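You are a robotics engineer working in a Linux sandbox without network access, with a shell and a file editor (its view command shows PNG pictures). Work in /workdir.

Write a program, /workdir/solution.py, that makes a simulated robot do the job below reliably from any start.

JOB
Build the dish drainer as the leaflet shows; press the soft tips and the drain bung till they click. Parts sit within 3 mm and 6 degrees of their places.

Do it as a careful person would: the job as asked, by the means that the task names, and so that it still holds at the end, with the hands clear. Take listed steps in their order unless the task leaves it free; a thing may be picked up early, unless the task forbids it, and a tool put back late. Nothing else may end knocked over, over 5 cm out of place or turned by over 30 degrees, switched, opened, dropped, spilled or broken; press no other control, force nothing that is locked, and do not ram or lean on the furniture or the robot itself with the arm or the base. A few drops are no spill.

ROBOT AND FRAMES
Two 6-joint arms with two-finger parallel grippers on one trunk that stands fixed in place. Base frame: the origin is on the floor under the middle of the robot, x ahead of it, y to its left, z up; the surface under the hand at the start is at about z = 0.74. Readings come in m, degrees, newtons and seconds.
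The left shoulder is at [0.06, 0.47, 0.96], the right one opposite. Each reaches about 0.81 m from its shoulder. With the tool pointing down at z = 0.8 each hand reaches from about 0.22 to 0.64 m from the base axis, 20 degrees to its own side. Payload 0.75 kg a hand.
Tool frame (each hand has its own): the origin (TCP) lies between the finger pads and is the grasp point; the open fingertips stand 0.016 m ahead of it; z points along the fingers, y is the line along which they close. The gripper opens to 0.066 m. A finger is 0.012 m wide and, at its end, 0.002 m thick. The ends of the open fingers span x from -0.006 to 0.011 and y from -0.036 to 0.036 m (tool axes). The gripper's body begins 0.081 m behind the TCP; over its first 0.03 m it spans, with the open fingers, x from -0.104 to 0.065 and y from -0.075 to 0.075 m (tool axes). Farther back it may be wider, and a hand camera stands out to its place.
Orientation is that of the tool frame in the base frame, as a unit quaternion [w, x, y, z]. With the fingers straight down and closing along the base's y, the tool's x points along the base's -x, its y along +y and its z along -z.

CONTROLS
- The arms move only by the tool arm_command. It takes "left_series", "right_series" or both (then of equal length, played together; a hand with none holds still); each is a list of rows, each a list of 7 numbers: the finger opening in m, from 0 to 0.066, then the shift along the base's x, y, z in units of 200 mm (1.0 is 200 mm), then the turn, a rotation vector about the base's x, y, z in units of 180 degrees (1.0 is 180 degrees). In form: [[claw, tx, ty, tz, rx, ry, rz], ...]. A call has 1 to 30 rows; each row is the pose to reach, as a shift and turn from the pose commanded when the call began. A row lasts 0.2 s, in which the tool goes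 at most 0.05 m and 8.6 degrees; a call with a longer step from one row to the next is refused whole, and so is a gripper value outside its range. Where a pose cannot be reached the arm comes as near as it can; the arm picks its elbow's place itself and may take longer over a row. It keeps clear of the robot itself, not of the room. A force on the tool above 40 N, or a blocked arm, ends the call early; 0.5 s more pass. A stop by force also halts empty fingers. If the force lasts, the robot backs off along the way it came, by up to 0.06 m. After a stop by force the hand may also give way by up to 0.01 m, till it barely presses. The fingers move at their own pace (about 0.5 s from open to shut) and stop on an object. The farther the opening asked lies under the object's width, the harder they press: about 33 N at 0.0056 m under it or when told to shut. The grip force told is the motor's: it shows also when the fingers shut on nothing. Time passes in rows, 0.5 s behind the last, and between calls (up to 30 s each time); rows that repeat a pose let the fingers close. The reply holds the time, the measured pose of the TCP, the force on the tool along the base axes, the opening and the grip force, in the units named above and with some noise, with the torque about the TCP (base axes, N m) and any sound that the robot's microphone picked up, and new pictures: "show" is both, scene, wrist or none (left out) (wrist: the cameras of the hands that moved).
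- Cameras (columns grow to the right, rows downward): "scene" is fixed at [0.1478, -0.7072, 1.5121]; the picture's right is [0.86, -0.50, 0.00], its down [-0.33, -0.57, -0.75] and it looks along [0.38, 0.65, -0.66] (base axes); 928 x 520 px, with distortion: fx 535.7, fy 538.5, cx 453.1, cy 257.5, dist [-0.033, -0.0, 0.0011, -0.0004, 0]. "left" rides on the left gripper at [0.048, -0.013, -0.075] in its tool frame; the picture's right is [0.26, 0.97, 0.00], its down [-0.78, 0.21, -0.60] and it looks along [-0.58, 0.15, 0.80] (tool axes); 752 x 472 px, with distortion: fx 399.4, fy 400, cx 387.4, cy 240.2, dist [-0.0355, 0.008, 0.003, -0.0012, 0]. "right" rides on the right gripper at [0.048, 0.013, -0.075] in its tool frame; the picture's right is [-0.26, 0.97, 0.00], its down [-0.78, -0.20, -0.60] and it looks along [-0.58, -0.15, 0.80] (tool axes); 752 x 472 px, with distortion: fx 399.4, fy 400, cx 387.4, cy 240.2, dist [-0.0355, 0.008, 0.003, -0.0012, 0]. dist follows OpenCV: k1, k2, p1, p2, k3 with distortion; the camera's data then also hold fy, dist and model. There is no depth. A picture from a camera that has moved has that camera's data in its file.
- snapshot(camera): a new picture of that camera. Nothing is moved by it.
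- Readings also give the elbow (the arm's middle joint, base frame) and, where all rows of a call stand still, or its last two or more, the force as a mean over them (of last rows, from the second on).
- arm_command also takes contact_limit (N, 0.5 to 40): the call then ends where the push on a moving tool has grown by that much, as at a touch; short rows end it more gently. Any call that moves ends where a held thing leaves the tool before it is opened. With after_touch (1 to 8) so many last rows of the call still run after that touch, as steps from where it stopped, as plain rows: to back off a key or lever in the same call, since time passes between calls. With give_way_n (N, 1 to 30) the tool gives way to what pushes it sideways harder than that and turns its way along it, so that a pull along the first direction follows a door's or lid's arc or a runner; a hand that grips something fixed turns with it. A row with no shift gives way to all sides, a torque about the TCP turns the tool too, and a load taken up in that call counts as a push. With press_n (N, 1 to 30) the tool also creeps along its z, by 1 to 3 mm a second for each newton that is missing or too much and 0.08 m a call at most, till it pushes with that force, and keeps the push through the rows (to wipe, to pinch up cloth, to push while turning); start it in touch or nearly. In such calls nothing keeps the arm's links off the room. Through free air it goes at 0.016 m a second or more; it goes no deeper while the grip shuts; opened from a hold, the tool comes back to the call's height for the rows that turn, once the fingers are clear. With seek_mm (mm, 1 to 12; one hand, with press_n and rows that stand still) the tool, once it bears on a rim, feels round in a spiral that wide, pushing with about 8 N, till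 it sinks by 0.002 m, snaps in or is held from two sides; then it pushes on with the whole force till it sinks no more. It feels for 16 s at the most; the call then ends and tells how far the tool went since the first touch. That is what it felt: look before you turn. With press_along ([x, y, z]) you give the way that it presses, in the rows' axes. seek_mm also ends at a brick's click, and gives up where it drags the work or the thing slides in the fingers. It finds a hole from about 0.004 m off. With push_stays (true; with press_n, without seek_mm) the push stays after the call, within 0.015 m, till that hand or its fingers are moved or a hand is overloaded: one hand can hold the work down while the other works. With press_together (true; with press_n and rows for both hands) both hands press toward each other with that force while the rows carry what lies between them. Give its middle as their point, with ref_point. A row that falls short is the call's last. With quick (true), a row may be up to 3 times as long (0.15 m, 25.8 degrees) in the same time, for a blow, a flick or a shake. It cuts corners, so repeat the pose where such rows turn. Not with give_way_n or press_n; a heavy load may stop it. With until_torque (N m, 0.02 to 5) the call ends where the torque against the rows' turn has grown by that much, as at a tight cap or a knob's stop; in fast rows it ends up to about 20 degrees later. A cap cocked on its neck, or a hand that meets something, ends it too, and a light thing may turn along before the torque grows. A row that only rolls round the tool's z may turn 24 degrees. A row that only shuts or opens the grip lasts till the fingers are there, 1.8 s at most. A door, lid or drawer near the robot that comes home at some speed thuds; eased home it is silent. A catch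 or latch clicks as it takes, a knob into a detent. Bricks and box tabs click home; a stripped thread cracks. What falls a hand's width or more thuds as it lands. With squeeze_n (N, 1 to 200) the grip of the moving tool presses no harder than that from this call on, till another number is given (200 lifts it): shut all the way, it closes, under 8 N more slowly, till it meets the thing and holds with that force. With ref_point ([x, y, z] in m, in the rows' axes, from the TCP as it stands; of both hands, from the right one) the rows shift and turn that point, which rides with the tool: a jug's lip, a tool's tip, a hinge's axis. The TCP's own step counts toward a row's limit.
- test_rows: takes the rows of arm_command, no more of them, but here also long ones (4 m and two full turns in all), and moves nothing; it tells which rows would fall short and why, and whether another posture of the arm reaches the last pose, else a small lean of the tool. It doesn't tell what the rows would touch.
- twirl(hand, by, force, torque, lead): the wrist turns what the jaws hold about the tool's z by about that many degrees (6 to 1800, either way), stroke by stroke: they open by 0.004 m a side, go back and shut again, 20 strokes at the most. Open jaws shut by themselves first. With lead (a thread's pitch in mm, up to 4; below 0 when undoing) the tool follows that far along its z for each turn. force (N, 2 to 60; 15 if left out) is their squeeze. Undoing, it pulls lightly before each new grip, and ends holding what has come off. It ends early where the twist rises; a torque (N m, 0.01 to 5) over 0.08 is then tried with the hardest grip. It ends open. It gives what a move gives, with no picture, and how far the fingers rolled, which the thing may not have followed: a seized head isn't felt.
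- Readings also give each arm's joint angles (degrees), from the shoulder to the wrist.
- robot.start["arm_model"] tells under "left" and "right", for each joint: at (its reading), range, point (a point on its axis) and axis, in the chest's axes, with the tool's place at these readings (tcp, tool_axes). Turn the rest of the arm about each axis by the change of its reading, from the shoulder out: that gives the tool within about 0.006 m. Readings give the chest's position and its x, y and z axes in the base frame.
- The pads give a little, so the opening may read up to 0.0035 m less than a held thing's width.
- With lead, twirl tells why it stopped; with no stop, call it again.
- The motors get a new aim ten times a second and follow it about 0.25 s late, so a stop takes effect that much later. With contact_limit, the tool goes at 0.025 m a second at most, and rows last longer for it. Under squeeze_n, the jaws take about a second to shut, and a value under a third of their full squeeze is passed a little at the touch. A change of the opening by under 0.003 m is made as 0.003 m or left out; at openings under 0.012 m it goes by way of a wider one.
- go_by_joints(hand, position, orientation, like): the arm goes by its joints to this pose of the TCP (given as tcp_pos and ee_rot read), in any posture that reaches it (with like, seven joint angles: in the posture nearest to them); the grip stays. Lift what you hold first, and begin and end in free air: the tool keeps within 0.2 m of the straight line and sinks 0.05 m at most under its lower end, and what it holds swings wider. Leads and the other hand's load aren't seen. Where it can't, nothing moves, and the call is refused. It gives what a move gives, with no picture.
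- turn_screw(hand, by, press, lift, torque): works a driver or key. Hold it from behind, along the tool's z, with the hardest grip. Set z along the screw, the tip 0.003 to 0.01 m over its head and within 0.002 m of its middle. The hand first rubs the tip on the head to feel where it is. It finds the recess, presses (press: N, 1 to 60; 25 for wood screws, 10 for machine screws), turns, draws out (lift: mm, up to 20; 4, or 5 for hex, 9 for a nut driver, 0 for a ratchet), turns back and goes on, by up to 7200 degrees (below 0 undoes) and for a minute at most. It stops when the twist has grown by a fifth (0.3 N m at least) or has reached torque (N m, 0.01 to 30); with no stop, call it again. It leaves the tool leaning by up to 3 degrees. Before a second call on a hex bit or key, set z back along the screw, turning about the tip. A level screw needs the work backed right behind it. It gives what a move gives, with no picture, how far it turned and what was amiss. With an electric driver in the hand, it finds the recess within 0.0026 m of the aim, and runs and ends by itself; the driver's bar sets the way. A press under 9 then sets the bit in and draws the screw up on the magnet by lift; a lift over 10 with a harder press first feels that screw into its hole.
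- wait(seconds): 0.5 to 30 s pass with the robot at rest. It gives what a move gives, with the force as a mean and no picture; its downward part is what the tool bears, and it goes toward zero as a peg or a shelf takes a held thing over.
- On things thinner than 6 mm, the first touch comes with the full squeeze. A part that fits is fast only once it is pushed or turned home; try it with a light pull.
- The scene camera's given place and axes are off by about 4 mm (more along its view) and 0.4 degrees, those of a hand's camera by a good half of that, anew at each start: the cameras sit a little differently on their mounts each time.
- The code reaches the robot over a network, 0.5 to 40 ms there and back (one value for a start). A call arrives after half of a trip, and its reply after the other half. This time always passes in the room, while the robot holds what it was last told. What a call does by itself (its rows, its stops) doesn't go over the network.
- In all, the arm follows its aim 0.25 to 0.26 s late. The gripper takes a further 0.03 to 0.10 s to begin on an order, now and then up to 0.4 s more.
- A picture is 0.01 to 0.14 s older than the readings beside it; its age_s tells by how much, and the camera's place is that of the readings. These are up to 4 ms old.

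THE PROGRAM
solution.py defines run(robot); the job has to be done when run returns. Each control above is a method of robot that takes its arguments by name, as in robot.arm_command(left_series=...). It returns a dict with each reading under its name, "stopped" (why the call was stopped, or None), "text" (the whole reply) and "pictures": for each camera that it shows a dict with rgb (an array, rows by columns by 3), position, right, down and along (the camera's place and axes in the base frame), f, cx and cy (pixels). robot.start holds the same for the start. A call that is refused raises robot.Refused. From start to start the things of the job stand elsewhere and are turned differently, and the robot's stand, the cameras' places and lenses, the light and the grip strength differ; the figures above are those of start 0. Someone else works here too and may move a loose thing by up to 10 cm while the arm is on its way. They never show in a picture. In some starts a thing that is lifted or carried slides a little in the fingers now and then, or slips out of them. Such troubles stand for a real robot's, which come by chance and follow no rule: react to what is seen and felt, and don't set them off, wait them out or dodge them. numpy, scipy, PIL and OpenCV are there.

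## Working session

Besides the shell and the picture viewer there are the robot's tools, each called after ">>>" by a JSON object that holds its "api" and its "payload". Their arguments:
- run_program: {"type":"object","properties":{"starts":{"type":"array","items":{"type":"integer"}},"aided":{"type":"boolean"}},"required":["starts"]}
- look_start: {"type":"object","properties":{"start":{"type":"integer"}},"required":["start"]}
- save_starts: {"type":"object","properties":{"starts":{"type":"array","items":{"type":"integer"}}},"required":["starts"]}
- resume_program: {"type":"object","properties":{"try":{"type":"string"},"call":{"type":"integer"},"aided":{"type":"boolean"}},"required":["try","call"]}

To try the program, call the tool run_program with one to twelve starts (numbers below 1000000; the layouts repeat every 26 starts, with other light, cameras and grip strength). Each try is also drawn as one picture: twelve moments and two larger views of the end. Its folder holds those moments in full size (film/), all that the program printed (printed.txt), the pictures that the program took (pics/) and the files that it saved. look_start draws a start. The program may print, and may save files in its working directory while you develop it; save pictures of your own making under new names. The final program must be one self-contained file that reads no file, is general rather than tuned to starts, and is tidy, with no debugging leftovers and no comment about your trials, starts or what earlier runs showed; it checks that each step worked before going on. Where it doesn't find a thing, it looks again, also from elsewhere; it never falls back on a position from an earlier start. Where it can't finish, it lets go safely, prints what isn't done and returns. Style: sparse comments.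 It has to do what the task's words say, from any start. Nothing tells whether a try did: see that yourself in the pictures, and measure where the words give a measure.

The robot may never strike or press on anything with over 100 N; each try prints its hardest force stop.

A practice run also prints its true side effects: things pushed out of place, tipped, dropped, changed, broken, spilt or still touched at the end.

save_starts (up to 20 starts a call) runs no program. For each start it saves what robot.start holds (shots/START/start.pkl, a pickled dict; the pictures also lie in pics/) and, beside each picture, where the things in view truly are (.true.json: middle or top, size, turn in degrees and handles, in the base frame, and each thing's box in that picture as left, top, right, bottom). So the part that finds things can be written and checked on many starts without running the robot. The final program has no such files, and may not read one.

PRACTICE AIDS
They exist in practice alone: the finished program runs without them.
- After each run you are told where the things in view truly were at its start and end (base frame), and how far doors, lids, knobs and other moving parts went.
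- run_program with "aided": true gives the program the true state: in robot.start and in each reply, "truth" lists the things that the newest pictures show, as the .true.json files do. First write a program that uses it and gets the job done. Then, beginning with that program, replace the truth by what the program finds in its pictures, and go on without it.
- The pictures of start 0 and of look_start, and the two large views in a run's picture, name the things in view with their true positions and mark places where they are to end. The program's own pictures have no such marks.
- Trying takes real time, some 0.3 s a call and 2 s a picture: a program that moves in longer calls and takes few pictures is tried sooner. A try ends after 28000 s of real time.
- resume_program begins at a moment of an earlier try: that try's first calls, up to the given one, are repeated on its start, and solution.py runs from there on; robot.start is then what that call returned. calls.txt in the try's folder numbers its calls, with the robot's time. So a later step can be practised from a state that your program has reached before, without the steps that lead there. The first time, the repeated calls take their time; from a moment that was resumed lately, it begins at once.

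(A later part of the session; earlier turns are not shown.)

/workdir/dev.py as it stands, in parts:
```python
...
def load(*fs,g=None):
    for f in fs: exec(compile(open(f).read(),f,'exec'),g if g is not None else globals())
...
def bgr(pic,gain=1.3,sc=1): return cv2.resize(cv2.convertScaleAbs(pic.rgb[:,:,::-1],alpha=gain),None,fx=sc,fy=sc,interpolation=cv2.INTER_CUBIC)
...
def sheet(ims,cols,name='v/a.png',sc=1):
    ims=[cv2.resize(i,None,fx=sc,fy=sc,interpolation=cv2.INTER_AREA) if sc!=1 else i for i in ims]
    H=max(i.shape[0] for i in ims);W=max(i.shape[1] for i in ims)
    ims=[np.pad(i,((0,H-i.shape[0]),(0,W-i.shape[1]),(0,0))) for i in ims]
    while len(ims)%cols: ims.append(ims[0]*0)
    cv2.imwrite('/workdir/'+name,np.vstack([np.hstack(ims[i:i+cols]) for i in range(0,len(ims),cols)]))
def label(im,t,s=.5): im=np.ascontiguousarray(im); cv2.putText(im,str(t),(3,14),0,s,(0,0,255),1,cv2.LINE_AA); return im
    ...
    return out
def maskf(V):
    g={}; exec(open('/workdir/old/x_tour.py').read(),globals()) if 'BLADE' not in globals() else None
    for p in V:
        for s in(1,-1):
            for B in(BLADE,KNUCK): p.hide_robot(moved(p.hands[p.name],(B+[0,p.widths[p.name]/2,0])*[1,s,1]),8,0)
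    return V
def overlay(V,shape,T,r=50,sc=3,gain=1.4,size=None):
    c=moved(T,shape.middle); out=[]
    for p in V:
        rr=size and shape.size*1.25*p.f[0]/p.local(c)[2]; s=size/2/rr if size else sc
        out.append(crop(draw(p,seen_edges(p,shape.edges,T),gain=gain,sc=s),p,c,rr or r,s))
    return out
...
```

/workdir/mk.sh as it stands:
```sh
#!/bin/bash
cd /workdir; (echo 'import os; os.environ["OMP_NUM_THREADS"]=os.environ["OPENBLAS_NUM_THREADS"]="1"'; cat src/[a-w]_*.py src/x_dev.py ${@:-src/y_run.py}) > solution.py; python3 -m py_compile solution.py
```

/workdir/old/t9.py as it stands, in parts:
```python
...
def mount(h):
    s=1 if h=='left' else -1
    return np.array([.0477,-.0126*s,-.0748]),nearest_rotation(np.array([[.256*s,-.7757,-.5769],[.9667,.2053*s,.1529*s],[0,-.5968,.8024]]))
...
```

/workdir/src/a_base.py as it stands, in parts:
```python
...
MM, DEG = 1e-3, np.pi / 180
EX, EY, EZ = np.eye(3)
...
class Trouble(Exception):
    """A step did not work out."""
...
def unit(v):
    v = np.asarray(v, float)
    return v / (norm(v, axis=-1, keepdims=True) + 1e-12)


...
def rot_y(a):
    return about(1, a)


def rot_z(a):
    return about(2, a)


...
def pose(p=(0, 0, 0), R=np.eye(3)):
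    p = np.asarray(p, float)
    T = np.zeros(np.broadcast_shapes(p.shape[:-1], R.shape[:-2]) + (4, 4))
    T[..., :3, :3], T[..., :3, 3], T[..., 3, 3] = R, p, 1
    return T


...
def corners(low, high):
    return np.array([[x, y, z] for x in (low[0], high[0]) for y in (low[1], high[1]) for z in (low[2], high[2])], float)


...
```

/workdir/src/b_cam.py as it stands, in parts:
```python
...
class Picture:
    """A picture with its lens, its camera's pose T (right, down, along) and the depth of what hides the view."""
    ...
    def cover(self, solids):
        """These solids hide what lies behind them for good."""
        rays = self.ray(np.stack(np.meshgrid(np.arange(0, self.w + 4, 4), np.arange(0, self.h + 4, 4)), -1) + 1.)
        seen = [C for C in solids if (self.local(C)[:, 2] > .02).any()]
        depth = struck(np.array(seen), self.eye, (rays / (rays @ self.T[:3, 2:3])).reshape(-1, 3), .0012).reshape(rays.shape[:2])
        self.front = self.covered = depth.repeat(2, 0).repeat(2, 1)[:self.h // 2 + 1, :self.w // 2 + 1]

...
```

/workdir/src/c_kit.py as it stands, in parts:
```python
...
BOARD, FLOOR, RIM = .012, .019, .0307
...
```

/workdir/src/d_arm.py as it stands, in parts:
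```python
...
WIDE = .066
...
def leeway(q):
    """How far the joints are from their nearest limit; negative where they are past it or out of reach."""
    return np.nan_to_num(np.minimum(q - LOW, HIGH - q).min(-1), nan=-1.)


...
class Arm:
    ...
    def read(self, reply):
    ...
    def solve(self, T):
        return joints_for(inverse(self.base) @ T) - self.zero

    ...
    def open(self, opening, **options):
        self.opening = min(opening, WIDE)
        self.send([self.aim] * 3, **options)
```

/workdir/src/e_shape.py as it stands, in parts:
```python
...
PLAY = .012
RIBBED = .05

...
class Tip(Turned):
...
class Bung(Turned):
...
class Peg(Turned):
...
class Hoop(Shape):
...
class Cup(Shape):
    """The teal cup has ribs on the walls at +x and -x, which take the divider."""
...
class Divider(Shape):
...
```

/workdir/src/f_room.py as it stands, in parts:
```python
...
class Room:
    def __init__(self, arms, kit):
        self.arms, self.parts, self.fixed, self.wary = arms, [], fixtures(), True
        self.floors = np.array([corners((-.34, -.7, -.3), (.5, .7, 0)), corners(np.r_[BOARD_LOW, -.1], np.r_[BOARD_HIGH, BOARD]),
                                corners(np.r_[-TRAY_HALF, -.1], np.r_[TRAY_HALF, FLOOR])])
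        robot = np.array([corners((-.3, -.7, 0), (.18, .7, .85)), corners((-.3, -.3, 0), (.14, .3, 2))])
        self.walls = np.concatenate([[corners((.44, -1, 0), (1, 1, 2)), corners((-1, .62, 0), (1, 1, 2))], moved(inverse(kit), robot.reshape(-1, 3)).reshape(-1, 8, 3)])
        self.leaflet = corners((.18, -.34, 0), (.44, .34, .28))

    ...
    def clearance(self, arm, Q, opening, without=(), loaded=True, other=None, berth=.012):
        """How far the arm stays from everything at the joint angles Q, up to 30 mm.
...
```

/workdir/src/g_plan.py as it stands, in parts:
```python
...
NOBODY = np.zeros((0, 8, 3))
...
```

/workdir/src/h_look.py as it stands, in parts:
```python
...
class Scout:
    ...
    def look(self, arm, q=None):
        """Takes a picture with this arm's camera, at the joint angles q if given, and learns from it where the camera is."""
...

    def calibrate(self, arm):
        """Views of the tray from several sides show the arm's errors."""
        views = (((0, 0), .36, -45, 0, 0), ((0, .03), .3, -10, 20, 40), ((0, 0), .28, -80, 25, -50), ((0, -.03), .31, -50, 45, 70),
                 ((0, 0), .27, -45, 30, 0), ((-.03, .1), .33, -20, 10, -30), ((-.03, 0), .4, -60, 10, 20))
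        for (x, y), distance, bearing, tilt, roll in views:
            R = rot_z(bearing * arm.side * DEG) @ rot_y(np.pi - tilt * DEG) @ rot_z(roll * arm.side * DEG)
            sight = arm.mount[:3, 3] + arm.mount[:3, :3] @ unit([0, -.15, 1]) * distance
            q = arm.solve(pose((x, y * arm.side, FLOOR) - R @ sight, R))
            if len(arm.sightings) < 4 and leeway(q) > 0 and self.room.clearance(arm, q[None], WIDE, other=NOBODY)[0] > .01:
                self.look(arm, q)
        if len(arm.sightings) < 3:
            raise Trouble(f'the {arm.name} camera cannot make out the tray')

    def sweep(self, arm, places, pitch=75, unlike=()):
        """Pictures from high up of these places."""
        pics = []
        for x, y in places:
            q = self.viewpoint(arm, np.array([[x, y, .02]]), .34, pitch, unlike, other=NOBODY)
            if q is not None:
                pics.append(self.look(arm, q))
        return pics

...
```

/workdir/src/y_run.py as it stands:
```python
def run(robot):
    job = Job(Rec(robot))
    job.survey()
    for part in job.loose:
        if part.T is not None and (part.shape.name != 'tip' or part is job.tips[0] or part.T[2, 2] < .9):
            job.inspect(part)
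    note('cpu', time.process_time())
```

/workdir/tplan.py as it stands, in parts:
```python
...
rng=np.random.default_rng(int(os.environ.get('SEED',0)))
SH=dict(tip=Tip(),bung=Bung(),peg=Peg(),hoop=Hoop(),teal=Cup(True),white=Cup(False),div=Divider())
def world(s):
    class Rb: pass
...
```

```bash
cd /workdir && python3 - <<'E'
import re
s=open('src/h_look.py').read()
a=s.index("    def calibrate(self, arm):"); b=s.index("    def sweep(")
s=s[:a]+'''    def calibrate(self, arm):
        """Views of the tray from several sides show the arm's errors."""
        for bearing, tilt, roll in ((-45, 0, 0), (-10, 15, 40), (-80, 20, -50), (-50, 35, 70), (-45, 20, 0), (-20, 10, -30), (-60, 10, 20)):
            R = rot_z(bearing * arm.side * DEG) @ rot_y(np.pi - tilt * DEG) @ rot_z(roll * arm.side * DEG)
            sights = arm.mount[:3, 3] + np.outer(np.arange(.36 if not arm.sightings else .28, .46, .02), arm.mount[:3, :3] @ unit([0, -.15, 1]))
            Q = arm.solve(pose(EZ * FLOOR - sights @ R.T, R))
            Q = Q[leeway(Q) > 0]
            Q = Q[self.room.clearance(arm, Q, WIDE, other=NOBODY) > .015] if len(Q) else Q
            if len(arm.sightings) < 4 and len(Q):
                self.look(arm, Q[0])
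        if len(arm.sightings) < 3:
            raise Trouble(f'the {arm.name} camera cannot make out the tray')

'''+s[b:]
open('src/h_look.py','w').write(s)
s=open('src/f_room.py').read()
s=s.replace("corners((-.3, -.3, 0), (.14, .3, 2))","corners((-.3, -.24, 0), (.13, .24, 2))")
open('src/f_room.py','w').write(s)
E
cat > t.py <<'E'
from tplan import *
for s in (0,14,18,6):
  R,P=world(s); R.wary=True; R.parts=[]
  for arm in R.arms:
    o=[]
    for bearing, tilt, roll in ((-45, 0, 0), (-10, 15, 40), (-80, 20, -50), (-50, 35, 70), (-45, 20, 0), (-20, 10, -30), (-60, 10, 20)):
            Rr = rot_z(bearing * arm.side * DEG) @ rot_y(np.pi - tilt * DEG) @ rot_z(roll * arm.side * DEG)
            d=np.arange(.28, .46, .02)
            sights = arm.mount[:3, 3] + np.outer(d, arm.mount[:3, :3] @ unit([0, -.15, 1]))
            Q = arm.solve(pose(EZ * FLOOR - sights @ Rr.T, Rr)); ok=leeway(Q)>0; Q=Q[ok]; d=d[ok]
            if len(Q): c=R.clearance(arm,Q,WIDE,other=NOBODY)>.015; o.append((round(d[c][0],2),np.round(Q[c][0]/DEG).astype(int).tolist()) if c.any() else 'col')
            else: o.append('reach')
    print(s,arm.name,o)
E
python3 t.py
```

```text
0 left [(np.float64(0.32), [-48, 51, 27, 0, 102, -3]), (np.float64(0.28), [-53, 34, 71, 11, 65, -6]), (np.float64(0.28), [-41, 30, 78, -15, 57, -5]), (np.float64(0.36), [-26, 13, 108, -29, 29, 116]), (np.float64(0.3), [-48, 23, 91, 1, 47, -4]), 'reach', (np.float64(0.28), [-40, 37, 63, -4, 71, 41])]
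0 right [(np.float64(0.36), [49, 48, 26, 0, 106, 4]), (np.float64(0.28), [53, 35, 69, -11, 65, 7]), (np.float64(0.28), [42, 31, 76, 15, 57, 6]), (np.float64(0.36), [27, 14, 108, 28, 29, -115]), (np.float64(0.3), [48, 23, 90, -2, 47, 4]), 'reach', (np.float64(0.28), [41, 38, 61, 4, 71, -40])]
14 left ['reach', (np.float64(0.28), [-48, 41, 58, 10, 69, -1]), (np.float64(0.28), [-38, 38, 63, -15, 64, -3]), (np.float64(0.36), [-23, 21, 97, -28, 34, 117]), (np.float64(0.3), [-44, 29, 81, -1, 51, 2]), 'reach', (np.float64(0.28), [-37, 48, 43, -4, 80, 44])]
14 right ['reach', (np.float64(0.28), [49, 43, 56, -10, 70, 1]), (np.float64(0.28), [38, 39, 62, 15, 64, 4]), (np.float64(0.36), [24, 21, 96, 27, 34, -115]), (np.float64(0.3), [44, 30, 79, 0, 51, -1]), 'reach', (np.float64(0.28), [37, 50, 40, 4, 81, -43])]
18 left [(np.float64(0.32), [-40, 52, 25, 0, 103, 5]), (np.float64(0.28), [-45, 33, 72, 10, 63, 2]), (np.float64(0.28), [-33, 32, 74, -17, 61, 3]), (np.float64(0.36), [-16, 18, 101, -33, 35, 127]), (np.float64(0.3), [-39, 23, 90, -3, 47, 8]), (np.float64(0.28), [-48, 54, 31, 5, 86, -58]), (np.float64(0.28), [-32, 40, 58, -5, 73, 49])]
18 right ['reach', (np.float64(0.28), [52, 57, 29, -10, 83, 2]), (np.float64(0.28), [42, 48, 45, 13, 71, 10]), (np.float64(0.36), [29, 25, 90, 21, 34, -105]), (np.float64(0.3), [48, 37, 66, -1, 57, 3]), 'reach', (np.float64(0.34), [40, 51, 29, 3, 91, -40])]
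6 left [(np.float64(0.28), [-43, 42, 50, 0, 88, 2]), (np.float64(0.28), [-49, 26, 84, 11, 59, -4]), (np.float64(0.28), [-37, 24, 87, -17, 54, 2]), (np.float64(0.36), [-19, 10, 113, -35, 31, 128]), (np.float64(0.3), [-43, 16, 101, -1, 43, 2]), (np.float64(0.28), [-52, 42, 53, 5, 76, -63]), (np.float64(0.28), [-36, 31, 74, -5, 66, 46])]
6 right ['reach', (np.float64(0.28), [56, 45, 51, -11, 74, 8]), (np.float64(0.28), [46, 38, 63, 13, 62, 12]), (np.float64(0.36), [33, 18, 101, 21, 29, -103]), (np.float64(0.3), [52, 30, 78, -3, 52, 9]), 'reach', (np.float64(0.28), [44, 48, 43, 3, 79, -36])]
```

```bash
cd /workdir && ./mk.sh
```

```text
(no output)
```

>>> {"api": "run_program", "payload": {"starts": [0,1,7,8,15,22]}}

```text
start 0: the program ran to its end; ended at 106 s after 33 calls; force stops 0; side effects: none; picture: runs/012_start0/film.png
truly, at the start (base frame, m): plate hoop middle [0.518, 0.368, 0.798], turned -90.0 degrees; plate hoop middle [0.518, 0.332, 0.798], turned -90.0 degrees; plate hoop middle [0.518, 0.296, 0.798], turned -90.0 degrees; plate hoop middle [0.518, 0.26, 0.798], turned -90.0 degrees; plate hoop middle [0.518, 0.224, 0.798], turned -90.0 degrees; plate hoop middle [0.518, 0.188, 0.798], turned -90.0 degrees; bamboo peg middle [0.533, -0.202, 0.802], turned 90.0 degrees; bamboo peg middle [0.533, -0.252, 0.802], turned 90.0 degrees; bamboo peg middle [0.533, -0.302, 0.802], turned 90.0 degrees; bamboo peg middle [0.533, -0.352, 0.802], turned 90.0 degrees; white cutlery cup middle [0.629, -0.431, 0.788], turned -73.0 degrees; teal cutlery cup middle [0.659, -0.251, 0.794], turned 108.0 degrees; orange cup divider middle [0.658, 0.293, 0.803], turned -90.0 degrees; soft peg tip middle [0.361, -0.361, 0.75], turned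 -105.0 degrees; soft peg tip middle [0.397, -0.266, 0.75], turned -93.0 degrees; soft peg tip middle [0.48, -0.232, 0.762], turned 151.0 degrees
truly, at the end (base frame, m): plate hoop middle [0.518, 0.368, 0.798], turned -90.0 degrees; plate hoop middle [0.518, 0.332, 0.798], turned -90.0 degrees; plate hoop middle [0.518, 0.296, 0.798], turned -90.0 degrees; plate hoop middle [0.518, 0.26, 0.798], turned -90.0 degrees; plate hoop middle [0.518, 0.224, 0.798], turned -90.0 degrees; plate hoop middle [0.518, 0.188, 0.798], turned -90.0 degrees; bamboo peg middle [0.533, -0.202, 0.802], turned 90.0 degrees; bamboo peg middle [0.533, -0.252, 0.802], turned 90.0 degrees; bamboo peg middle [0.533, -0.302, 0.802], turned 90.0 degrees; bamboo peg middle [0.533, -0.352, 0.802], turned 90.0 degrees; white cutlery cup middle [0.629, -0.431, 0.788], turned -73.0 degrees; teal cutlery cup middle [0.659, -0.251, 0.794], turned 108.0 degrees; orange cup divider middle [0.658, 0.293, 0.803], turned -90.0 degrees; soft peg tip middle [0.361, -0.361, 0.75], turned -105.0 degrees; soft peg tip middle [0.397, -0.266, 0.75], turned -93.0 degrees; soft peg tip middle [0.48, -0.232, 0.762], turned 151.0 degrees

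start 1: the program ran to its end; ended at 105 s after 31 calls; force stops 0; side effects: none; picture: runs/012_start1/film.png
truly, at the start (base frame, m): plate hoop middle [0.518, 0.368, 0.798], turned -90.0 degrees; plate hoop middle [0.518, 0.332, 0.798], turned -90.0 degrees; plate hoop middle [0.518, 0.296, 0.798], turned -90.0 degrees; plate hoop middle [0.518, 0.26, 0.798], turned -90.0 degrees; plate hoop middle [0.518, 0.224, 0.798], turned -90.0 degrees; plate hoop middle [0.518, 0.188, 0.798], turned -90.0 degrees; bamboo peg middle [0.533, -0.202, 0.802], turned 90.0 degrees; bamboo peg middle [0.533, -0.252, 0.802], turned 90.0 degrees; bamboo peg middle [0.533, -0.302, 0.802], turned 90.0 degrees; bamboo peg middle [0.533, -0.352, 0.802], turned 90.0 degrees; white cutlery cup middle [0.602, -0.207, 0.794], turned 165.0 degrees; teal cutlery cup middle [0.723, -0.378, 0.794], turned 86.0 degrees; orange cup divider middle [0.658, 0.293, 0.803], turned -90.0 degrees; soft peg tip middle [0.376, -0.312, 0.751], turned -54.0 degrees; soft peg tip middle [0.485, -0.204, 0.762], turned -37.0 degrees; soft peg tip middle [0.497, -0.395, 0.762], turned 104.0 degrees
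truly, at the end (base frame, m): plate hoop middle [0.518, 0.368, 0.798], turned -90.0 degrees; plate hoop middle [0.518, 0.332, 0.798], turned -90.0 degrees; plate hoop middle [0.518, 0.296, 0.798], turned -90.0 degrees; plate hoop middle [0.518, 0.26, 0.798], turned -90.0 degrees; plate hoop middle [0.518, 0.224, 0.798], turned -90.0 degrees; plate hoop middle [0.518, 0.188, 0.798], turned -90.0 degrees; bamboo peg middle [0.533, -0.202, 0.802], turned 90.0 degrees; bamboo peg middle [0.533, -0.252, 0.802], turned 90.0 degrees; bamboo peg middle [0.533, -0.302, 0.802], turned 90.0 degrees; bamboo peg middle [0.533, -0.352, 0.802], turned 90.0 degrees; white cutlery cup middle [0.602, -0.207, 0.794], turned 165.0 degrees; teal cutlery cup middle [0.665, -0.297, 0.794], turned 89.0 degrees; orange cup divider middle [0.658, 0.293, 0.803], turned -90.0 degrees; soft peg tip middle [0.376, -0.312, 0.751], turned -54.0 degrees; soft peg tip middle [0.485, -0.204, 0.762], turned -37.0 degrees; soft peg tip middle [0.497, -0.395, 0.762], turned 104.0 degrees

start 7: the program ran to its end; ended at 110 s after 33 calls; force stops 0; side effects: none; picture: runs/012_start7/film.png
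truly, at the start (base frame, m): plate hoop middle [0.518, 0.368, 0.798], turned -90.0 degrees; plate hoop middle [0.518, 0.332, 0.798], turned -90.0 degrees; plate hoop middle [0.518, 0.296, 0.798], turned -90.0 degrees; plate hoop middle [0.518, 0.26, 0.798], turned -90.0 degrees; plate hoop middle [0.518, 0.224, 0.798], turned -90.0 degrees; plate hoop middle [0.518, 0.188, 0.798], turned -90.0 degrees; bamboo peg middle [0.533, -0.202, 0.802], turned 90.0 degrees; bamboo peg middle [0.533, -0.252, 0.802], turned 90.0 degrees; bamboo peg middle [0.533, -0.302, 0.802], turned 90.0 degrees; bamboo peg middle [0.533, -0.352, 0.802], turned 90.0 degrees; white cutlery cup middle [0.691, -0.075, 0.794], turned -47.0 degrees; teal cutlery cup middle [0.752, -0.338, 0.79], turned 58.0 degrees; orange cup divider middle [0.658, 0.293, 0.803], turned -90.0 degrees; soft peg tip middle [0.571, -0.355, 0.762], turned -128.0 degrees; soft peg tip middle [0.578, -0.455, 0.75], turned 18.0 degrees; soft peg tip middle [0.409, -0.253, 0.762], turned -132.0 degrees
truly, at the end (base frame, m): plate hoop middle [0.518, 0.368, 0.798], turned -90.0 degrees; plate hoop middle [0.518, 0.332, 0.798], turned -90.0 degrees; plate hoop middle [0.518, 0.296, 0.798], turned -90.0 degrees; plate hoop middle [0.518, 0.26, 0.798], turned -90.0 degrees; plate hoop middle [0.518, 0.224, 0.798], turned -90.0 degrees; plate hoop middle [0.518, 0.188, 0.798], turned -90.0 degrees; bamboo peg middle [0.533, -0.202, 0.802], turned 90.0 degrees; bamboo peg middle [0.533, -0.302, 0.802], turned 90.0 degrees; bamboo peg middle [0.533, -0.352, 0.802], turned 90.0 degrees; white cutlery cup middle [0.691, -0.075, 0.794], turned -47.0 degrees; teal cutlery cup middle [0.752, -0.338, 0.79], turned 58.0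 degrees; orange cup divider middle [0.658, 0.293, 0.803], turned -90.0 degrees; soft peg tip middle [0.571, -0.355, 0.762], turned -128.0 degrees; soft peg tip middle [0.578, -0.455, 0.75], turned 18.0 degrees; soft peg tip middle [0.409, -0.253, 0.762], turned -132.0 degrees; soft peg tip middle [0.373, -0.181, 0.75], turned 121.0 degrees

start 8: the program ran to its end; ended at 88 s after 29 calls; force stops 0; side effects: none; picture: runs/012_start8/film.png
truly, at the start (base frame, m): plate hoop middle [0.518, 0.368, 0.798], turned -90.0 degrees; plate hoop middle [0.518, 0.332, 0.798], turned -90.0 degrees; plate hoop middle [0.518, 0.296, 0.798], turned -90.0 degrees; plate hoop middle [0.518, 0.26, 0.798], turned -90.0 degrees; plate hoop middle [0.518, 0.224, 0.798], turned -90.0 degrees; plate hoop middle [0.518, 0.188, 0.798], turned -90.0 degrees; bamboo peg middle [0.533, -0.202, 0.802], turned 90.0 degrees; bamboo peg middle [0.533, -0.252, 0.802], turned 90.0 degrees; bamboo peg middle [0.533, -0.302, 0.802], turned 90.0 degrees; bamboo peg middle [0.533, -0.352, 0.802], turned 90.0 degrees; white cutlery cup middle [0.656, -0.196, 0.794], turned -175.0 degrees; teal cutlery cup middle [0.665, -0.384, 0.794], turned -113.0 degrees; orange cup divider middle [0.658, 0.293, 0.803], turned -90.0 degrees; soft peg tip middle [0.565, -0.318, 0.762], turned -9.0 degrees; soft peg tip middle [0.561, -0.385, 0.762], turned 84.0 degrees; soft peg tip middle [0.574, -0.264, 0.762], turned -36.0 degrees
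truly, at the end (base frame, m): plate hoop middle [0.518, 0.368, 0.798], turned -90.0 degrees; plate hoop middle [0.518, 0.332, 0.798], turned -90.0 degrees; plate hoop middle [0.518, 0.296, 0.798], turned -90.0 degrees; plate hoop middle [0.518, 0.26, 0.798], turned -90.0 degrees; plate hoop middle [0.518, 0.224, 0.798], turned -90.0 degrees; plate hoop middle [0.518, 0.188, 0.798], turned -90.0 degrees; bamboo peg middle [0.533, -0.202, 0.802], turned 90.0 degrees; bamboo peg middle [0.533, -0.252, 0.802], turned 90.0 degrees; bamboo peg middle [0.533, -0.302, 0.802], turned 90.0 degrees; bamboo peg middle [0.533, -0.352, 0.802], turned 90.0 degrees; white cutlery cup middle [0.656, -0.196, 0.794], turned -175.0 degrees; teal cutlery cup middle [0.665, -0.384, 0.794], turned -113.0 degrees; orange cup divider middle [0.658, 0.293, 0.803], turned -90.0 degrees; soft peg tip middle [0.565, -0.318, 0.762], turned -9.0 degrees; soft peg tip middle [0.561, -0.385, 0.762], turned 84.0 degrees; soft peg tip middle [0.574, -0.264, 0.762], turned -36.0 degrees

start 15: the program ran to its end; ended at 121 s after 35 calls; force stops 0; side effects: none; picture: runs/012_start15/film.png
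truly, at the start (base frame, m): plate hoop middle [0.518, 0.368, 0.798], turned -90.0 degrees; plate hoop middle [0.518, 0.332, 0.798], turned -90.0 degrees; plate hoop middle [0.518, 0.296, 0.798], turned -90.0 degrees; plate hoop middle [0.518, 0.26, 0.798], turned -90.0 degrees; plate hoop middle [0.518, 0.224, 0.798], turned -90.0 degrees; plate hoop middle [0.518, 0.188, 0.798], turned -90.0 degrees; bamboo peg middle [0.533, -0.202, 0.802], turned 90.0 degrees; bamboo peg middle [0.533, -0.252, 0.802], turned 90.0 degrees; bamboo peg middle [0.533, -0.302, 0.802], turned 90.0 degrees; bamboo peg middle [0.533, -0.352, 0.802], turned 90.0 degrees; white cutlery cup middle [0.612, -0.466, 0.766], turned 110.0 degrees; teal cutlery cup middle [0.676, -0.077, 0.794], turned -122.0 degrees; orange cup divider middle [0.658, 0.293, 0.803], turned -90.0 degrees; soft peg tip middle [0.495, -0.181, 0.762], turned 128.0 degrees; soft peg tip middle [0.423, -0.284, 0.762], turned 19.0 degrees; soft peg tip middle [0.478, -0.445, 0.75], turned -165.0 degrees
truly, at the end (base frame, m): plate hoop middle [0.518, 0.368, 0.798], turned -90.0 degrees; plate hoop middle [0.518, 0.332, 0.798], turned -90.0 degrees; plate hoop middle [0.518, 0.296, 0.798], turned -90.0 degrees; plate hoop middle [0.518, 0.26, 0.798], turned -90.0 degrees; plate hoop middle [0.518, 0.224, 0.798], turned -90.0 degrees; plate hoop middle [0.518, 0.188, 0.798], turned -90.0 degrees; bamboo peg middle [0.533, -0.202, 0.802], turned 90.0 degrees; bamboo peg middle [0.533, -0.252, 0.802], turned 90.0 degrees; bamboo peg middle [0.533, -0.302, 0.802], turned 90.0 degrees; bamboo peg middle [0.533, -0.352, 0.802], turned 90.0 degrees; white cutlery cup middle [0.612, -0.466, 0.766], turned 110.0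 degrees; teal cutlery cup middle [0.676, -0.077, 0.794], turned -122.0 degrees; orange cup divider middle [0.658, 0.293, 0.803], turned -90.0 degrees; soft peg tip middle [0.495, -0.181, 0.762], turned 128.0 degrees; soft peg tip middle [0.423, -0.284, 0.762], turned 19.0 degrees; soft peg tip middle [0.478, -0.445, 0.75], turned -165.0 degrees

start 22: the program ran to its end; ended at 125 s after 35 calls; force stops 0; side effects: none; picture: runs/012_start22/film.png
truly, at the start (base frame, m): plate hoop middle [0.518, 0.368, 0.798], turned -90.0 degrees; plate hoop middle [0.518, 0.332, 0.798], turned -90.0 degrees; plate hoop middle [0.518, 0.296, 0.798], turned -90.0 degrees; plate hoop middle [0.518, 0.26, 0.798], turned -90.0 degrees; plate hoop middle [0.518, 0.224, 0.798], turned -90.0 degrees; plate hoop middle [0.518, 0.188, 0.798], turned -90.0 degrees; bamboo peg middle [0.533, -0.202, 0.802], turned 90.0 degrees; bamboo peg middle [0.533, -0.252, 0.802], turned 90.0 degrees; bamboo peg middle [0.533, -0.302, 0.802], turned 90.0 degrees; bamboo peg middle [0.533, -0.352, 0.802], turned 90.0 degrees; white cutlery cup middle [0.754, -0.34, 0.79], turned 52.0 degrees; teal cutlery cup middle [0.616, -0.199, 0.794], turned 178.0 degrees; orange cup divider middle [0.658, 0.293, 0.803], turned -90.0 degrees; soft peg tip middle [0.5, -0.318, 0.762], turned 106.0 degrees; soft peg tip middle [0.369, -0.388, 0.75], turned -115.0 degrees; soft peg tip middle [0.396, -0.099, 0.75], turned 163.0 degrees
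truly, at the end (base frame, m): plate hoop middle [0.518, 0.368, 0.798], turned -90.0 degrees; plate hoop middle [0.518, 0.332, 0.798], turned -90.0 degrees; plate hoop middle [0.518, 0.296, 0.798], turned -90.0 degrees; plate hoop middle [0.518, 0.26, 0.798], turned -90.0 degrees; plate hoop middle [0.518, 0.224, 0.798], turned -90.0 degrees; plate hoop middle [0.518, 0.188, 0.798], turned -90.0 degrees; bamboo peg middle [0.533, -0.202, 0.802], turned 90.0 degrees; bamboo peg middle [0.533, -0.252, 0.802], turned 90.0 degrees; bamboo peg middle [0.533, -0.302, 0.802], turned 90.0 degrees; bamboo peg middle [0.533, -0.352, 0.802], turned 90.0 degrees; white cutlery cup middle [0.754, -0.34, 0.79], turned 52.0 degrees; teal cutlery cup middle [0.616, -0.199, 0.794], turned 178.0 degrees; orange cup divider middle [0.658, 0.293, 0.803], turned -90.0 degrees; soft peg tip middle [0.369, -0.388, 0.75], turned -115.0 degrees; soft peg tip middle [0.396, -0.099, 0.75], turned 163.0 degrees; orange drain bung middle [0.432, 0.355, 0.761], turned 0.0 degrees
```

```bash
cd /workdir && cat runs/012_start0/log.txt | cut -c1-220; for s in 1 7 8 15 22; do echo == $s; grep -E "found|inspect|ribs|cpu|!!" runs/012_start$s/log.txt | cut -c1-200; done
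```

```text
1 1|   travel left 1 1.0 [  5. -25. 115.   0.  80.   0.]
3 5|   travel right 1 1.0 [ -5. -25. 115.   0.  80.   0.]
5 8|   travel left 1 1.0 [-47.62  45.6   29.52   0.   105.02  -2.38]
6 13|   look left doubt 41.5 share 0.93 support 485 [6.22 7.11 5.45 0.55 2.52 2.19]
6 13|   travel left 1 1.0 [-53.58  33.51  71.73  12.76  62.12  -4.88]
7 15|   look left doubt 4.5 share 0.91 support 491 [ 1.27 -1.16  0.12 -0.29  0.13  0.15]
7 15|   travel left 1 1.0 [-42.29  29.04  80.   -12.93  53.72  -2.99]
8 18|   look left doubt 2.0 share 0.93 support 494 [-0.04  0.05  0.04  0.08 -0.03 -0.04]
8 18|   travel left 1 1.0 [-26.69  11.96 109.91 -26.72  26.19 117.39]
9 22|   look left doubt 2.5 share 0.94 support 448 [-0.86  0.09 -0.22 -0.07  0.01 -0.03]
9 22|   travel left 1 1.0 [-44.71  -0.07 104.12   9.47  55.78 121.5 ]
10 25|   look left doubt 1.8 share 0.93 support 328 [ 0.53 -0.31 -0.41 -0.01 -0.08  0.  ]
10 25|   travel left 1 1.0 [-35.8   24.09  74.19  26.66  58.11 104.11]
11 27|   look left doubt 1.5 share 0.92 support 451 [-0.51 -0.42  0.1   0.05  0.02 -0.03]
11 27|   travel left 1 1.0 [-12.78  13.77  87.45  23.3   60.53  93.47]
12 30|   look left doubt 1.7 share 0.88 support 136 [ 0.1  -0.34  0.25  0.14 -0.11  0.02]
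12 30|   travel left 1 1.0 [ -3.88 -11.72 114.38   7.57  72.53  96.58]
13 32|   look left doubt 1.7 share 0.87 support 185 [-0.53 -1.31 -0.68  0.12 -0.12  0.04]
13 32|   travel left 1 1.0 [  5. -25. 115.   0.  80.   0.]
14 36|   travel right 1 1.0 [ 48.79  48.85  24.09   0.14 107.05   4.07]
15 40|   look right doubt 41.6 share 0.88 support 425 [-4.23  5.03  0.54  1.62 -1.66  0.16]
15 40|   travel right 1 1.0 [ 52.42  36.19  67.52 -10.76  67.85   6.37]
16 42|   look right doubt 4.4 share 0.87 support 412 [-0.05  0.71  1.1   0.    0.04  0.02]
16 42|   travel right 1 1.0 [41.43 32.15 75.12 14.71 59.83  5.85]
17 45|   look right doubt 2.1 share 0.92 support 418 [-0.18 -0.22 -0.24 -0.1  -0.1  -0.12]
17 45|   travel right 1 1.0 [  25.76   14.87  107.01   29.36   30.92 -115.75]
18 49|   look right doubt 2.7 share 0.90 support 417 [-1.52 -0.53 -1.76  0.09 -0.04  0.1 ]
18 49|   travel right 1 1.0 [  42.61    2.68  101.23   -7.17   60.45 -120.31]
19 52|   look right doubt 1.9 share 0.90 support 342 [ 0.26 -0.03 -0.44  0.11 -0.02  0.01]
19 52|   travel right 1 1.0 [  29.01   25.34   72.66  -14.97   55.8  -124.7 ]
20 54|   look right doubt 1.7 share 0.92 support 292 [-0.18 -0.05 -0.73  0.04  0.12  0.06]
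20 54|   travel right 1 1.0 [   7.17   15.62   85.39  -14.55   59.35 -112.11]
21 57|   look right doubt 2.0 share 0.85 support 104 [ 0.36  0.32  0.37 -0.03 -0.08 -0.  ]
21 57|   travel right 1 1.0 [   2.53   -6.19  109.33   -5.12   75.43 -109.52]
22 59|   look right doubt 1.8 share 0.83 support 119 [ 0.06  0.17  0.27 -0.03 -0.05  0.06]
22 59|   travel right 1 1.0 [ -5. -25. 115.   0.  80.   0.]
23 63|   spot teal cup [ 130. -255.   44.] 2 (array([ 131.55, -253.87,   54.27]), array([ 0.01, -0.  ,  1.  ]), '0.71 119')
23 63| found teal cup (array([ 131.55, -253.87,   54.27]), array([ 0.01, -0.  ,  1.  ]))
23 63|   spot white cup [-220.  595.   32.] 1 (array([-199.81,  559.31,   21.19]), array([ 0.26,  0.96, -0.1 ]), '0.27 10')
23 63|   spot white cup [250. 595.  32.] 1 (array([249.19, 553.52,  22.03]), array([ 0.41,  0.91, -0.09]), '0.24 8')
23 63|   spot white cup [  85. -440.   32.] 3 (array([ 101.84, -435.83,   47.38]), array([ 0.07, -0.23,  0.97]), '0.77 193')
23 63| found white cup (array([ 101.84, -435.83,   47.38]), array([ 0.07, -0.23,  0.97]))
23 63|   spot tip [ -47.  -237.    21.6] 3 (array([ -47.73, -235.25,   22.43]), array([-0.01,  0.  ,  1.  ]), '1.00 34')
23 63| found tip (array([ -47.73, -235.25,   22.43]), array([-0.01,  0.  ,  1.  ]))
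23 63|   spot tip [-167.  -363.     9.6] 3 (array([-167.42, -364.96,    9.51]), array([ 0.96, -0.28, -0.03]), '1.00 42')
23 63| found tip (array([-167.42, -364.96,    9.51]), array([ 0.96, -0.28, -0.03]))
23 63|   spot tip [-131.  -270.     9.6] 3 (array([-130.64, -269.07,   10.05]), array([ 0.02, -0.01,  1.  ]), '0.87 42')
23 63| found tip (array([-130.64, -269.07,   10.05]), array([ 0.02, -0.01,  1.  ]))
23 63|   spot tip [  34.  -291.    21.6] 1 (array([  33.23, -292.03,   22.08]), array([-0.01, -0.02,  1.  ]), '1.00 15')
23 63| found tip (array([  33.23, -292.03,   22.08]), array([-0.01, -0.02,  1.  ]))
23 63|   spot bung [136.   87.   21.6] 2 (array([137.61,  86.19,  22.12]), array([-0.99, -0.12,  0.05]), '0.98 32')
23 63| found bung (array([137.61,  86.19,  22.12]), array([-0.99, -0.12,  0.05]))
23 63|   travel right 1 1.0 [13.34 36.86 66.21 23.07 63.36 19.95]
24 70|   look right doubt 1.5 share 0.97 support 29 [-0.23  0.17 -0.02  0.05  0.04  0.03]
24 70|   travel right 1 1.0 [  0.38  53.19  46.45  49.77  72.27 125.77]
25 75|   look right doubt 1.8 share 0.76 support 282 [-0.95 -0.97 -1.59  0.06 -0.03  0.03]
25 75|   ribs [[0.1200022616390391], [0.00789170124392744, 0.006674610058673247]]
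25 75|   inspect teal cup [ 131.16 -253.83   55.23] [0. 0. 1.] share 0.78 rival 0.00 2.8019463527229966
25 75|   travel right 1 1.0 [-18.66  39.82  72.92  53.99  67.14 112.09]
26 77|   look right doubt 1.5 share 0.73 support 237 [ 0.23 -0.03  0.43  0.05 -0.03  0.02]
26 77|   travel right 1 1.0 [12.34 31.24 74.76 -9.29 60.45 88.19]
27 81|   look right doubt 1.2 share 0.94 support 16 [ 0.07  0.74 -0.2   0.09 -0.03  0.01]
27 81|   inspect white cup [ 100.34 -435.34   48.92] [ 0.09 -0.26  0.96] share 0.71 rival 0.00 1
27 81|   travel right 2 1.0 [ 36.15  31.98  91.32 -11.7   53.42  82.66]
28 85|   look right doubt 1.2 share 0.85 support 47 [ 0.52  0.27 -0.23  0.01 -0.06  0.02]
28 85|   travel right 2 1.0 [ 15.4   25.42 112.37  56.5   29.9  146.2 ]
29 90|   look right doubt 1.2 share 0.79 support 232 [-0.07 -0.55  0.03 -0.08  0.08 -0.04]
29 90|   inspect tip [ -48.07 -235.1    22.22] [-0.03 -0.    1.  ] share 0.92 rival 0.62 1
29 90|   travel right 1 1.0 [  1.99  24.   113.91  28.46  59.02 120.15]
30 93|   look right doubt 1.1 share 0.56 support 2 [ 0.05 -0.01 -0.01 -0.   -0.    0.  ]
30 93|   travel right 1 1.0 [ 32.1   21.25 115.57 -13.91  59.08  60.95]
31 98|   look right doubt 1.2 share 0.74 support 19 [-0.    0.1   0.07  0.    0.    0.02]
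31 98|   inspect tip [-167.65 -365.12   10.04] [ 0.97 -0.26 -0.01] share 0.94 rival 0.69 1
31 98|   travel left 1 1.0 [-28.13  48.41  60.2  -23.82  42.   -44.17]
32 102|   look left doubt 1.5 share 0.92 support 137 [-0.64  0.69 -0.05  0.05 -0.08  0.03]
32 102|   travel left 1 1.0 [ -14.15   58.42   39.05  -45.64   59.69 -134.07]
33 106|   look left doubt 1.5 share 0.89 support 332 [-0.31  0.81 -0.93  0.11  0.03  0.04]
33 106|   inspect bung [137.3   85.79  22.16] [-0.99 -0.17 -0.02] share 0.97 rival 0.59 1
33 106| cpu 8.412328188
== 1
23 62| found teal cup (array([ 197.21, -379.98,   50.95]), array([0.02, 0.02, 1.  ]))
23 62| found white cup None
23 62| found tip (array([-149.  ,  -64.71,   11.56]), array([-0.59, -0.23, -0.77]))
23 62| found tip (array([ -42.71, -207.16,   22.68]), array([ 0.01, -0.01,  1.  ]))
23 62| found tip (array([-150.74, -314.08,   10.91]), array([-0.42, -0.44, -0.79]))
23 62| found tip (array([ -30.83, -398.  ,   21.84]), array([ 0., -0.,  1.]))
23 62| found bung (array([117.82, 416.62,  10.34]), array([-0.95, -0.3 ,  0.04]))
25 77|   ribs [[0.08284503424942108], [0.1488857698203115]]
25 77|   inspect teal cup [ 196.7  -381.13   53.57] [0.01 0.02 1.  ] share 0.36 rival 0.33 -0.5862075609844039
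27 89|   inspect tip [-149.34  -64.5    11.31] [-0.6  -0.24 -0.76] share 0.94 rival 0.61 1
29 95|   inspect tip [-151.72 -314.67   11.13] [-0.46 -0.45 -0.76] share 0.90 rival 0.57 1
31 105|   inspect bung [118.41 416.21  10.78] [-0.95 -0.32 -0.02] share 0.75 rival 0.45 1
31 105| cpu 12.443937569
== 7
23 62| found teal cup (array([ 227.49, -343.06,   45.31]), array([ 0.26, -0.01,  0.96]))
23 62| found white cup (array([163.05, -77.87,  55.33]), array([ 0.01, -0.  ,  1.  ]))
23 62| found tip (array([  50.58, -457.84,    9.94]), array([-0.06, -0.11,  0.99]))
23 62| found tip (array([-119.17, -255.78,   20.65]), array([-0.01,  0.01,  1.  ]))
23 62| found tip (array([-153.96, -183.98,   10.2 ]), array([ 0.1 ,  0.02, -0.99]))
23 62| found tip (array([  43.02, -356.9 ,   21.88]), array([-0.07, -0.03,  1.  ]))
23 62| found bung (array([119.74, 398.27,  21.75]), array([-0.72, -0.69,  0.08]))
25 73|   ribs [[0.1253104924991262], [0.0037245491800731684]]
25 73|   inspect teal cup [ 226.1  -340.25   47.8 ] [0.25 0.   0.97] share 0.65 rival 0.27 3.515848778391835
27 82|   inspect white cup [162.94 -77.9   54.89] [0.   0.01 1.  ] share 0.90 rival 0.00 1
29 91|   inspect tip [  49.65 -457.93    9.91] [-0.33  0.94 -0.01] share 0.83 rival 0.63 1
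31 100|   inspect tip [-155.27 -183.63   11.66] [ 0.03 -0.01 -1.  ] share 0.79 rival 0.63 1
33 110|   inspect bung [112.23 391.96  25.55] [-0.72 -0.69  0.09] share 0.52 rival 0.18 1
33 110| cpu 8.601268121
== 8
23 63| found teal cup (array([ 137.82, -386.64,   54.85]), array([0.01, 0.  , 1.  ]))
23 63| found white cup None
23 63| found tip (array([  33.18, -387.92,   22.22]), array([-0.02, -0.01,  1.  ]))
23 63| found tip (array([ -79.79, -395.68,   23.35]), array([0.01, 0.03, 1.  ]))
23 63| found tip (array([  37.3 , -320.77,   21.86]), array([ 0.  , -0.03,  1.  ]))
23 63| found tip (array([  46.39, -266.54,   21.85]), array([-0.01, -0.04,  1.  ]))
23 63| found bung (array([-86.71, 291.22,  21.87]), array([-0.44,  0.9 ,  0.04]))
25 73|   ribs [[0.13406475372992985, 0.19134991490000183], [0.007421466927748118, 0.00982650091835914]]
25 73|   inspect teal cup [ 137.46 -387.31   54.81] [0.01 0.01 1.  ] share 0.73 rival 0.00 2.9374059420183816
27 80|   inspect tip [  32.5  -387.79   22.13] [-0.05  0.01  1.  ] share 0.93 rival 0.72 1
29 88|   inspect bung [-86.83 291.48  22.2 ] [-0.48  0.88  0.04] share 0.91 rival 0.45 1
29 88| cpu 6.445042375
== 15
23 63| found teal cup (array([149.93, -78.38,  51.11]), array([0.  , 0.04, 1.  ]))
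23 63| found white cup (array([  84.09, -469.56,   25.41]), array([ 0.34, -0.94, -0.01]))
23 63| found tip (array([ -32.7 , -184.29,   23.27]), array([ 0.01, -0.02,  1.  ]))
23 63| found tip (array([-104.75, -287.12,   22.46]), array([-0.  , -0.03,  1.  ]))
23 63| found tip (array([ -49.86, -447.36,    8.34]), array([-0.23,  0.97,  0.03]))
23 63| found tip (array([  40.34, -254.73,   21.92]), array([-0.02, -0.03,  1.  ]))
23 63| found bung (array([-35.29, 394.6 ,  21.63]), array([0.14, 0.99, 0.04]))
25 73|   ribs [[0.11107081838777423, 0.20339239577394563], [0.004821168242429087, 0.007185445767324265]]
25 73|   inspect teal cup [148.   -79.78  54.3 ] [0.02 0.01 1.  ] share 0.69 rival 0.55 3.2654094377695273
27 82|   inspect white cup [  83.44 -471.     27.52] [ 0.34 -0.94  0.  ] share 0.74 rival 0.68 1
28 87|   inspect white cup [  83.31 -471.04   27.41] [ 0.34 -0.94  0.  ] share 0.76 rival 0.72 1
29 93|   inspect white cup [  83.73 -470.86   27.34] [ 0.34 -0.94  0.  ] share 0.75 rival 0.72 1
31 102|   inspect tip [ -33.24 -184.11   22.21] [-0.02 -0.01  1.  ] share 0.92 rival 0.63 1
33 112|   inspect tip [ -50.87 -448.43   10.49] [-0.22  0.98 -0.01] share 0.93 rival 0.66 1
35 121|   inspect bung [-35.27 394.97  21.77] [0.15 0.99 0.  ] share 0.82 rival 0.45 1
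35 121| cpu 11.127932415
== 22
23 63| found teal cup (array([  89.01, -202.9 ,   50.75]), array([0.02, 0.04, 1.  ]))
23 63| found white cup (array([ 225.1 , -342.14,   53.23]), array([ 0.17, -0.04,  0.98]))
23 63| found tip (array([ -74.02, -225.69,   21.15]), array([ 0.04, -0.01,  1.  ]))
23 63| found tip (array([-131.69, -101.88,    9.89]), array([ 0.01, -0.05,  1.  ]))
23 63| found tip (array([-159.35, -390.94,   11.12]), array([ 0.08, -0.06, -0.99]))
23 63| found tip (array([ -28.16, -320.93,   22.1 ]), array([-0.  ,  0.03,  1.  ]))
23 63| found bung (array([-95.49, 351.9 ,  21.41]), array([-0.06, -1.  ,  0.04]))
25 76|   ribs [[0.005253192941966884, 0.008922004742821324], [0.0685986180177403, 0.16866325305059146]]
25 76|   inspect teal cup [  88.29 -201.81   54.28] [0.01 0.01 1.  ] share 0.70 rival 0.66 -2.817670676820099
26 81|   ribs [[0.005242381755551827, 0.007127609573503323], [0.06800051784992453, 0.16976497163464482, 0.04067997071512373]]
26 81|   inspect teal cup [  88.15 -202.06   54.95] [0.01 0.   1.  ] share 0.69 rival 0.64 -2.708483612530238
27 87|   ribs [[0.005154170614450548, 0.00716625479567084], [0.068807863968323, 0.16989897728160952, 0.039630274044475576]]
27 87|   inspect teal cup [  88.15 -202.07   55.15] [0.01 0.   1.  ] share 0.67 rival 0.55 -2.7121094283148217
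29 98|   inspect white cup [ 226.72 -343.53   48.5 ] [ 0.23 -0.01  0.97] share 0.74 rival 0.00 1
31 109|   inspect tip [ -74.15 -225.82   22.26] [-0.02 -0.02  1.  ] share 0.92 rival 0.71 1
33 116|   inspect tip [-159.68 -390.74   10.92] [-0.   -0.02 -1.  ] share 0.90 rival 0.56 1
35 125|   inspect bung [-95.9  352.15  22.02] [-0.01 -1.    0.03] share 0.89 rival 0.54 1
35 125| cpu 13.734595126
```

```bash
cd /workdir && python3 - <<'E'
s=open('dev.py').read()
a=s.index("def maskf"); b=s.index("def overlay")
s=s[:a]+'''def stream(f):
    with open(f,'rb') as h:
        while True:
            try: yield pickle.load(h)
            except Exception: return
def dump(run,only=None):
    """pictures of a run by call number"""
    run=run if '/' in run else '/workdir/runs/'+run; out={}
    for d in stream(run+'/dump.pkl'):
        if only is not None and d['n'] not in only: continue
        f=sorted(glob.glob(run+'/pics/%03d_%s.png'%(d['n'],d['name'])))
        if not f: print('no picture',d['n'],d['name']); continue
        p=Picture(dict(d['data'],rgb=cv2.imread(f[0])[:,:,::-1].copy())); p.T=d['T']; p.__dict__.update({k:v for k,v in d.items() if k not in('data',)})
        S=d['solids']
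        p.cover(np.concatenate([S['left'][:4] if d['name']=='left' else S['left'],S['right'][:4] if d['name']=='right' else S['right'],[d['leaflet']] if d['name']!='scene' or d['leaflet'][:,2].max()>.281 else S['left'][:1]]))
        out[d['n']]=p
    return out
SH=dict(tip=Tip(),bung=Bung(),peg=Peg(),hoop=Hoop(),teal=Cup(True),white=Cup(False),div=Divider())
BYNAME={s.name:s for s in SH.values()}
'''+s[b:]
open('dev.py','w').write(s)
s=open('tplan.py').read()
s=s.replace("SH=dict(tip=Tip(),bung=Bung(),peg=Peg(),hoop=Hoop(),teal=Cup(True),white=Cup(False),div=Divider())\n","")
open('tplan.py','w').write(s)
E
sed -i 's/^RIBBED = .05/RIBBED = .022/' src/e_shape.py
grep -E "white|teal" runs/012_start1/log.txt runs/012_start8/log.txt | cut -c1-200; grep bung runs/012_start7/log.txt; ls runs/012_start7/pics | head -8
cat > t.py <<'E'
from dev import *
D=dump('012_start1',[5,19,20,21,22]); E=dump('012_start8',[19,20,21,22]); F=dump('012_start7',[12,32,33])
print(D.keys())
ims=[label(bgr(p),n) for n,p in list(D.items())[1:]+list(E.items())+list(F.items())]
sheet(ims,3,sc=.7)
E
python3 t.py
```

```text
runs/012_start1/log.txt:23 62|   spot teal cup [ 230. -365.   32.] 2 (array([ 196.92, -380.15,   51.59]), array([0.02, 0.02, 1.  ]), '0.60 150')
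runs/012_start1/log.txt:23 62|   spot teal cup [ 160. -395.   44.] 2 (array([ 197.21, -379.98,   50.95]), array([0.02, 0.02, 1.  ]), '0.60 150')
runs/012_start1/log.txt:23 62|   spot teal cup [-145.  -75.   32.] 3 (array([-167.19,  -66.6 ,   55.64]), array([ 0.01, -0.4 ,  0.92]), '0.07 11')
runs/012_start1/log.txt:23 62| found teal cup (array([ 197.21, -379.98,   50.95]), array([0.02, 0.02, 1.  ]))
runs/012_start1/log.txt:23 62|   spot white cup [-270.  595.   32.] 1 (array([-311.07,  580.76,   20.17]), array([-0.23,  0.96, -0.14]), '0.35 15')
runs/012_start1/log.txt:23 62|   spot white cup [220. 595.  32.] 1 (array([223.18, 567.98,  22.93]), array([ 0.46,  0.88, -0.08]), '0.23 8')
runs/012_start1/log.txt:23 62|   spot white cup [-60. 595.  32.] 1 (array([-86.54, 581.53,  23.36]), array([ 0.58,  0.81, -0.06]), '0.27 11')
runs/012_start1/log.txt:23 62|   spot white cup [-190.  595.   32.] 1 (array([-204.02,  613.35,   50.25]), array([ 0.02, -0.42,  0.91]), '0.29 13')
runs/012_start1/log.txt:23 62|   spot white cup [ 30. 595.  32.] 1 (array([  7.17, 574.26,  23.33]), array([ 0.39,  0.92, -0.07]), '0.23 9')
runs/012_start1/log.txt:23 62| found white cup None
runs/012_start1/log.txt:25 77|   inspect teal cup [ 196.7  -381.13   53.57] [0.01 0.02 1.  ] share 0.36 rival 0.33 -0.5862075609844039
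runs/012_start8/log.txt:23 63|   spot teal cup [ 140. -385.   44.] 3 (array([ 137.82, -386.64,   54.85]), array([0.01, 0.  , 1.  ]), '0.70 254')
runs/012_start8/log.txt:23 63| found teal cup (array([ 137.82, -386.64,   54.85]), array([0.01, 0.  , 1.  ]))
runs/012_start8/log.txt:23 63| found white cup None
runs/012_start8/log.txt:25 73|   inspect teal cup [ 137.46 -387.31   54.81] [0.01 0.01 1.  ] share 0.73 rival 0.00 2.9374059420183816
23 62|   spot bung [118.  393.   21.6] 3 (array([119.74, 398.27,  21.75]), array([-0.72, -0.69,  0.08]), '0.95 43')
23 62| found bung (array([119.74, 398.27,  21.75]), array([-0.72, -0.69,  0.08]))
33 110|   inspect bung [112.23 391.96  25.55] [-0.72 -0.69  0.09] share 0.52 rival 0.18 1
000_left.json
000_left.png
000_right.json
000_right.png
000_scene.json
000_scene.png
006_scene.json
006_scene.png
no picture 5 scene
no picture 19 right
no picture 22 right
no picture 19 right
no picture 21 right
no picture 12 left
no picture 32 left
no picture 33 left
dict_keys([20, 21])
```

```bash
cd /workdir && ls runs/012_start7/pics | tr '\n' ' '; head -12 runs/012_start7/calls.txt | cut -c1-160; ls runs/012_start7; python3 -c "
from dev import *
print([(d['n'],d['name']) for d in stream('runs/012_start7/dump.pkl')])"
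```

```text
000_left.json 000_left.png 000_right.json 000_right.png 000_scene.json 000_scene.png 006_scene.json 006_scene.png 007_left.json 007_left.png 008_left.json 008_left.png 010_left.json 010_left.png 011_left.json 011_left.png 013_left.json 013_left.png 014_left.json 014_left.png 016_left.json 016_left.png 017_left.json 017_left.png 020_right.json 020_right.png 022_right.json 022_right.png 023_right.json 023_right.png 025_right.json 025_right.png 026_right.json 026_right.png 028_right.json 028_right.png 029_right.json 029_right.png 031_right.json 031_right.png 033_right.json 033_right.png 035_right.json 035_right.png 036_right.json 036_right.png 038_right.json 038_right.png 039_right.json 039_right.png 041_right.json 041_right.png 042_right.json 042_right.png 044_right.json 044_right.png 046_left.json 046_left.png 047_left.json 047_left.png 1 1.1 s go_by_joints
2 4.3 s arm_command
3 5.0 s go_by_joints
4 8.5 s arm_command
5 8.7 s snapshot
6 13.0 s arm_command
7 15.3 s arm_command
8 17.6 s arm_command
9 21.6 s arm_command
10 24.6 s arm_command
11 26.9 s arm_command
12 29.5 s arm_command
calls.txt
dump.pkl
film
film.png
log.txt
pics
printed.txt
replies.pkl
solution.py
[(5, 'scene'), (6, 'left'), (7, 'left'), (8, 'left'), (9, 'left'), (10, 'left'), (11, 'left'), (12, 'left'), (13, 'left'), (15, 'right'), (16, 'right'), (17, 'right'), (18, 'right'), (19, 'right'), (20, 'right'), (21, 'right'), (22, 'right'), (24, 'right'), (25, 'right'), (26, 'right'), (27, 'right'), (28, 'right'), (29, 'right'), (30, 'right'), (31, 'right'), (32, 'left'), (33, 'left')]
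```

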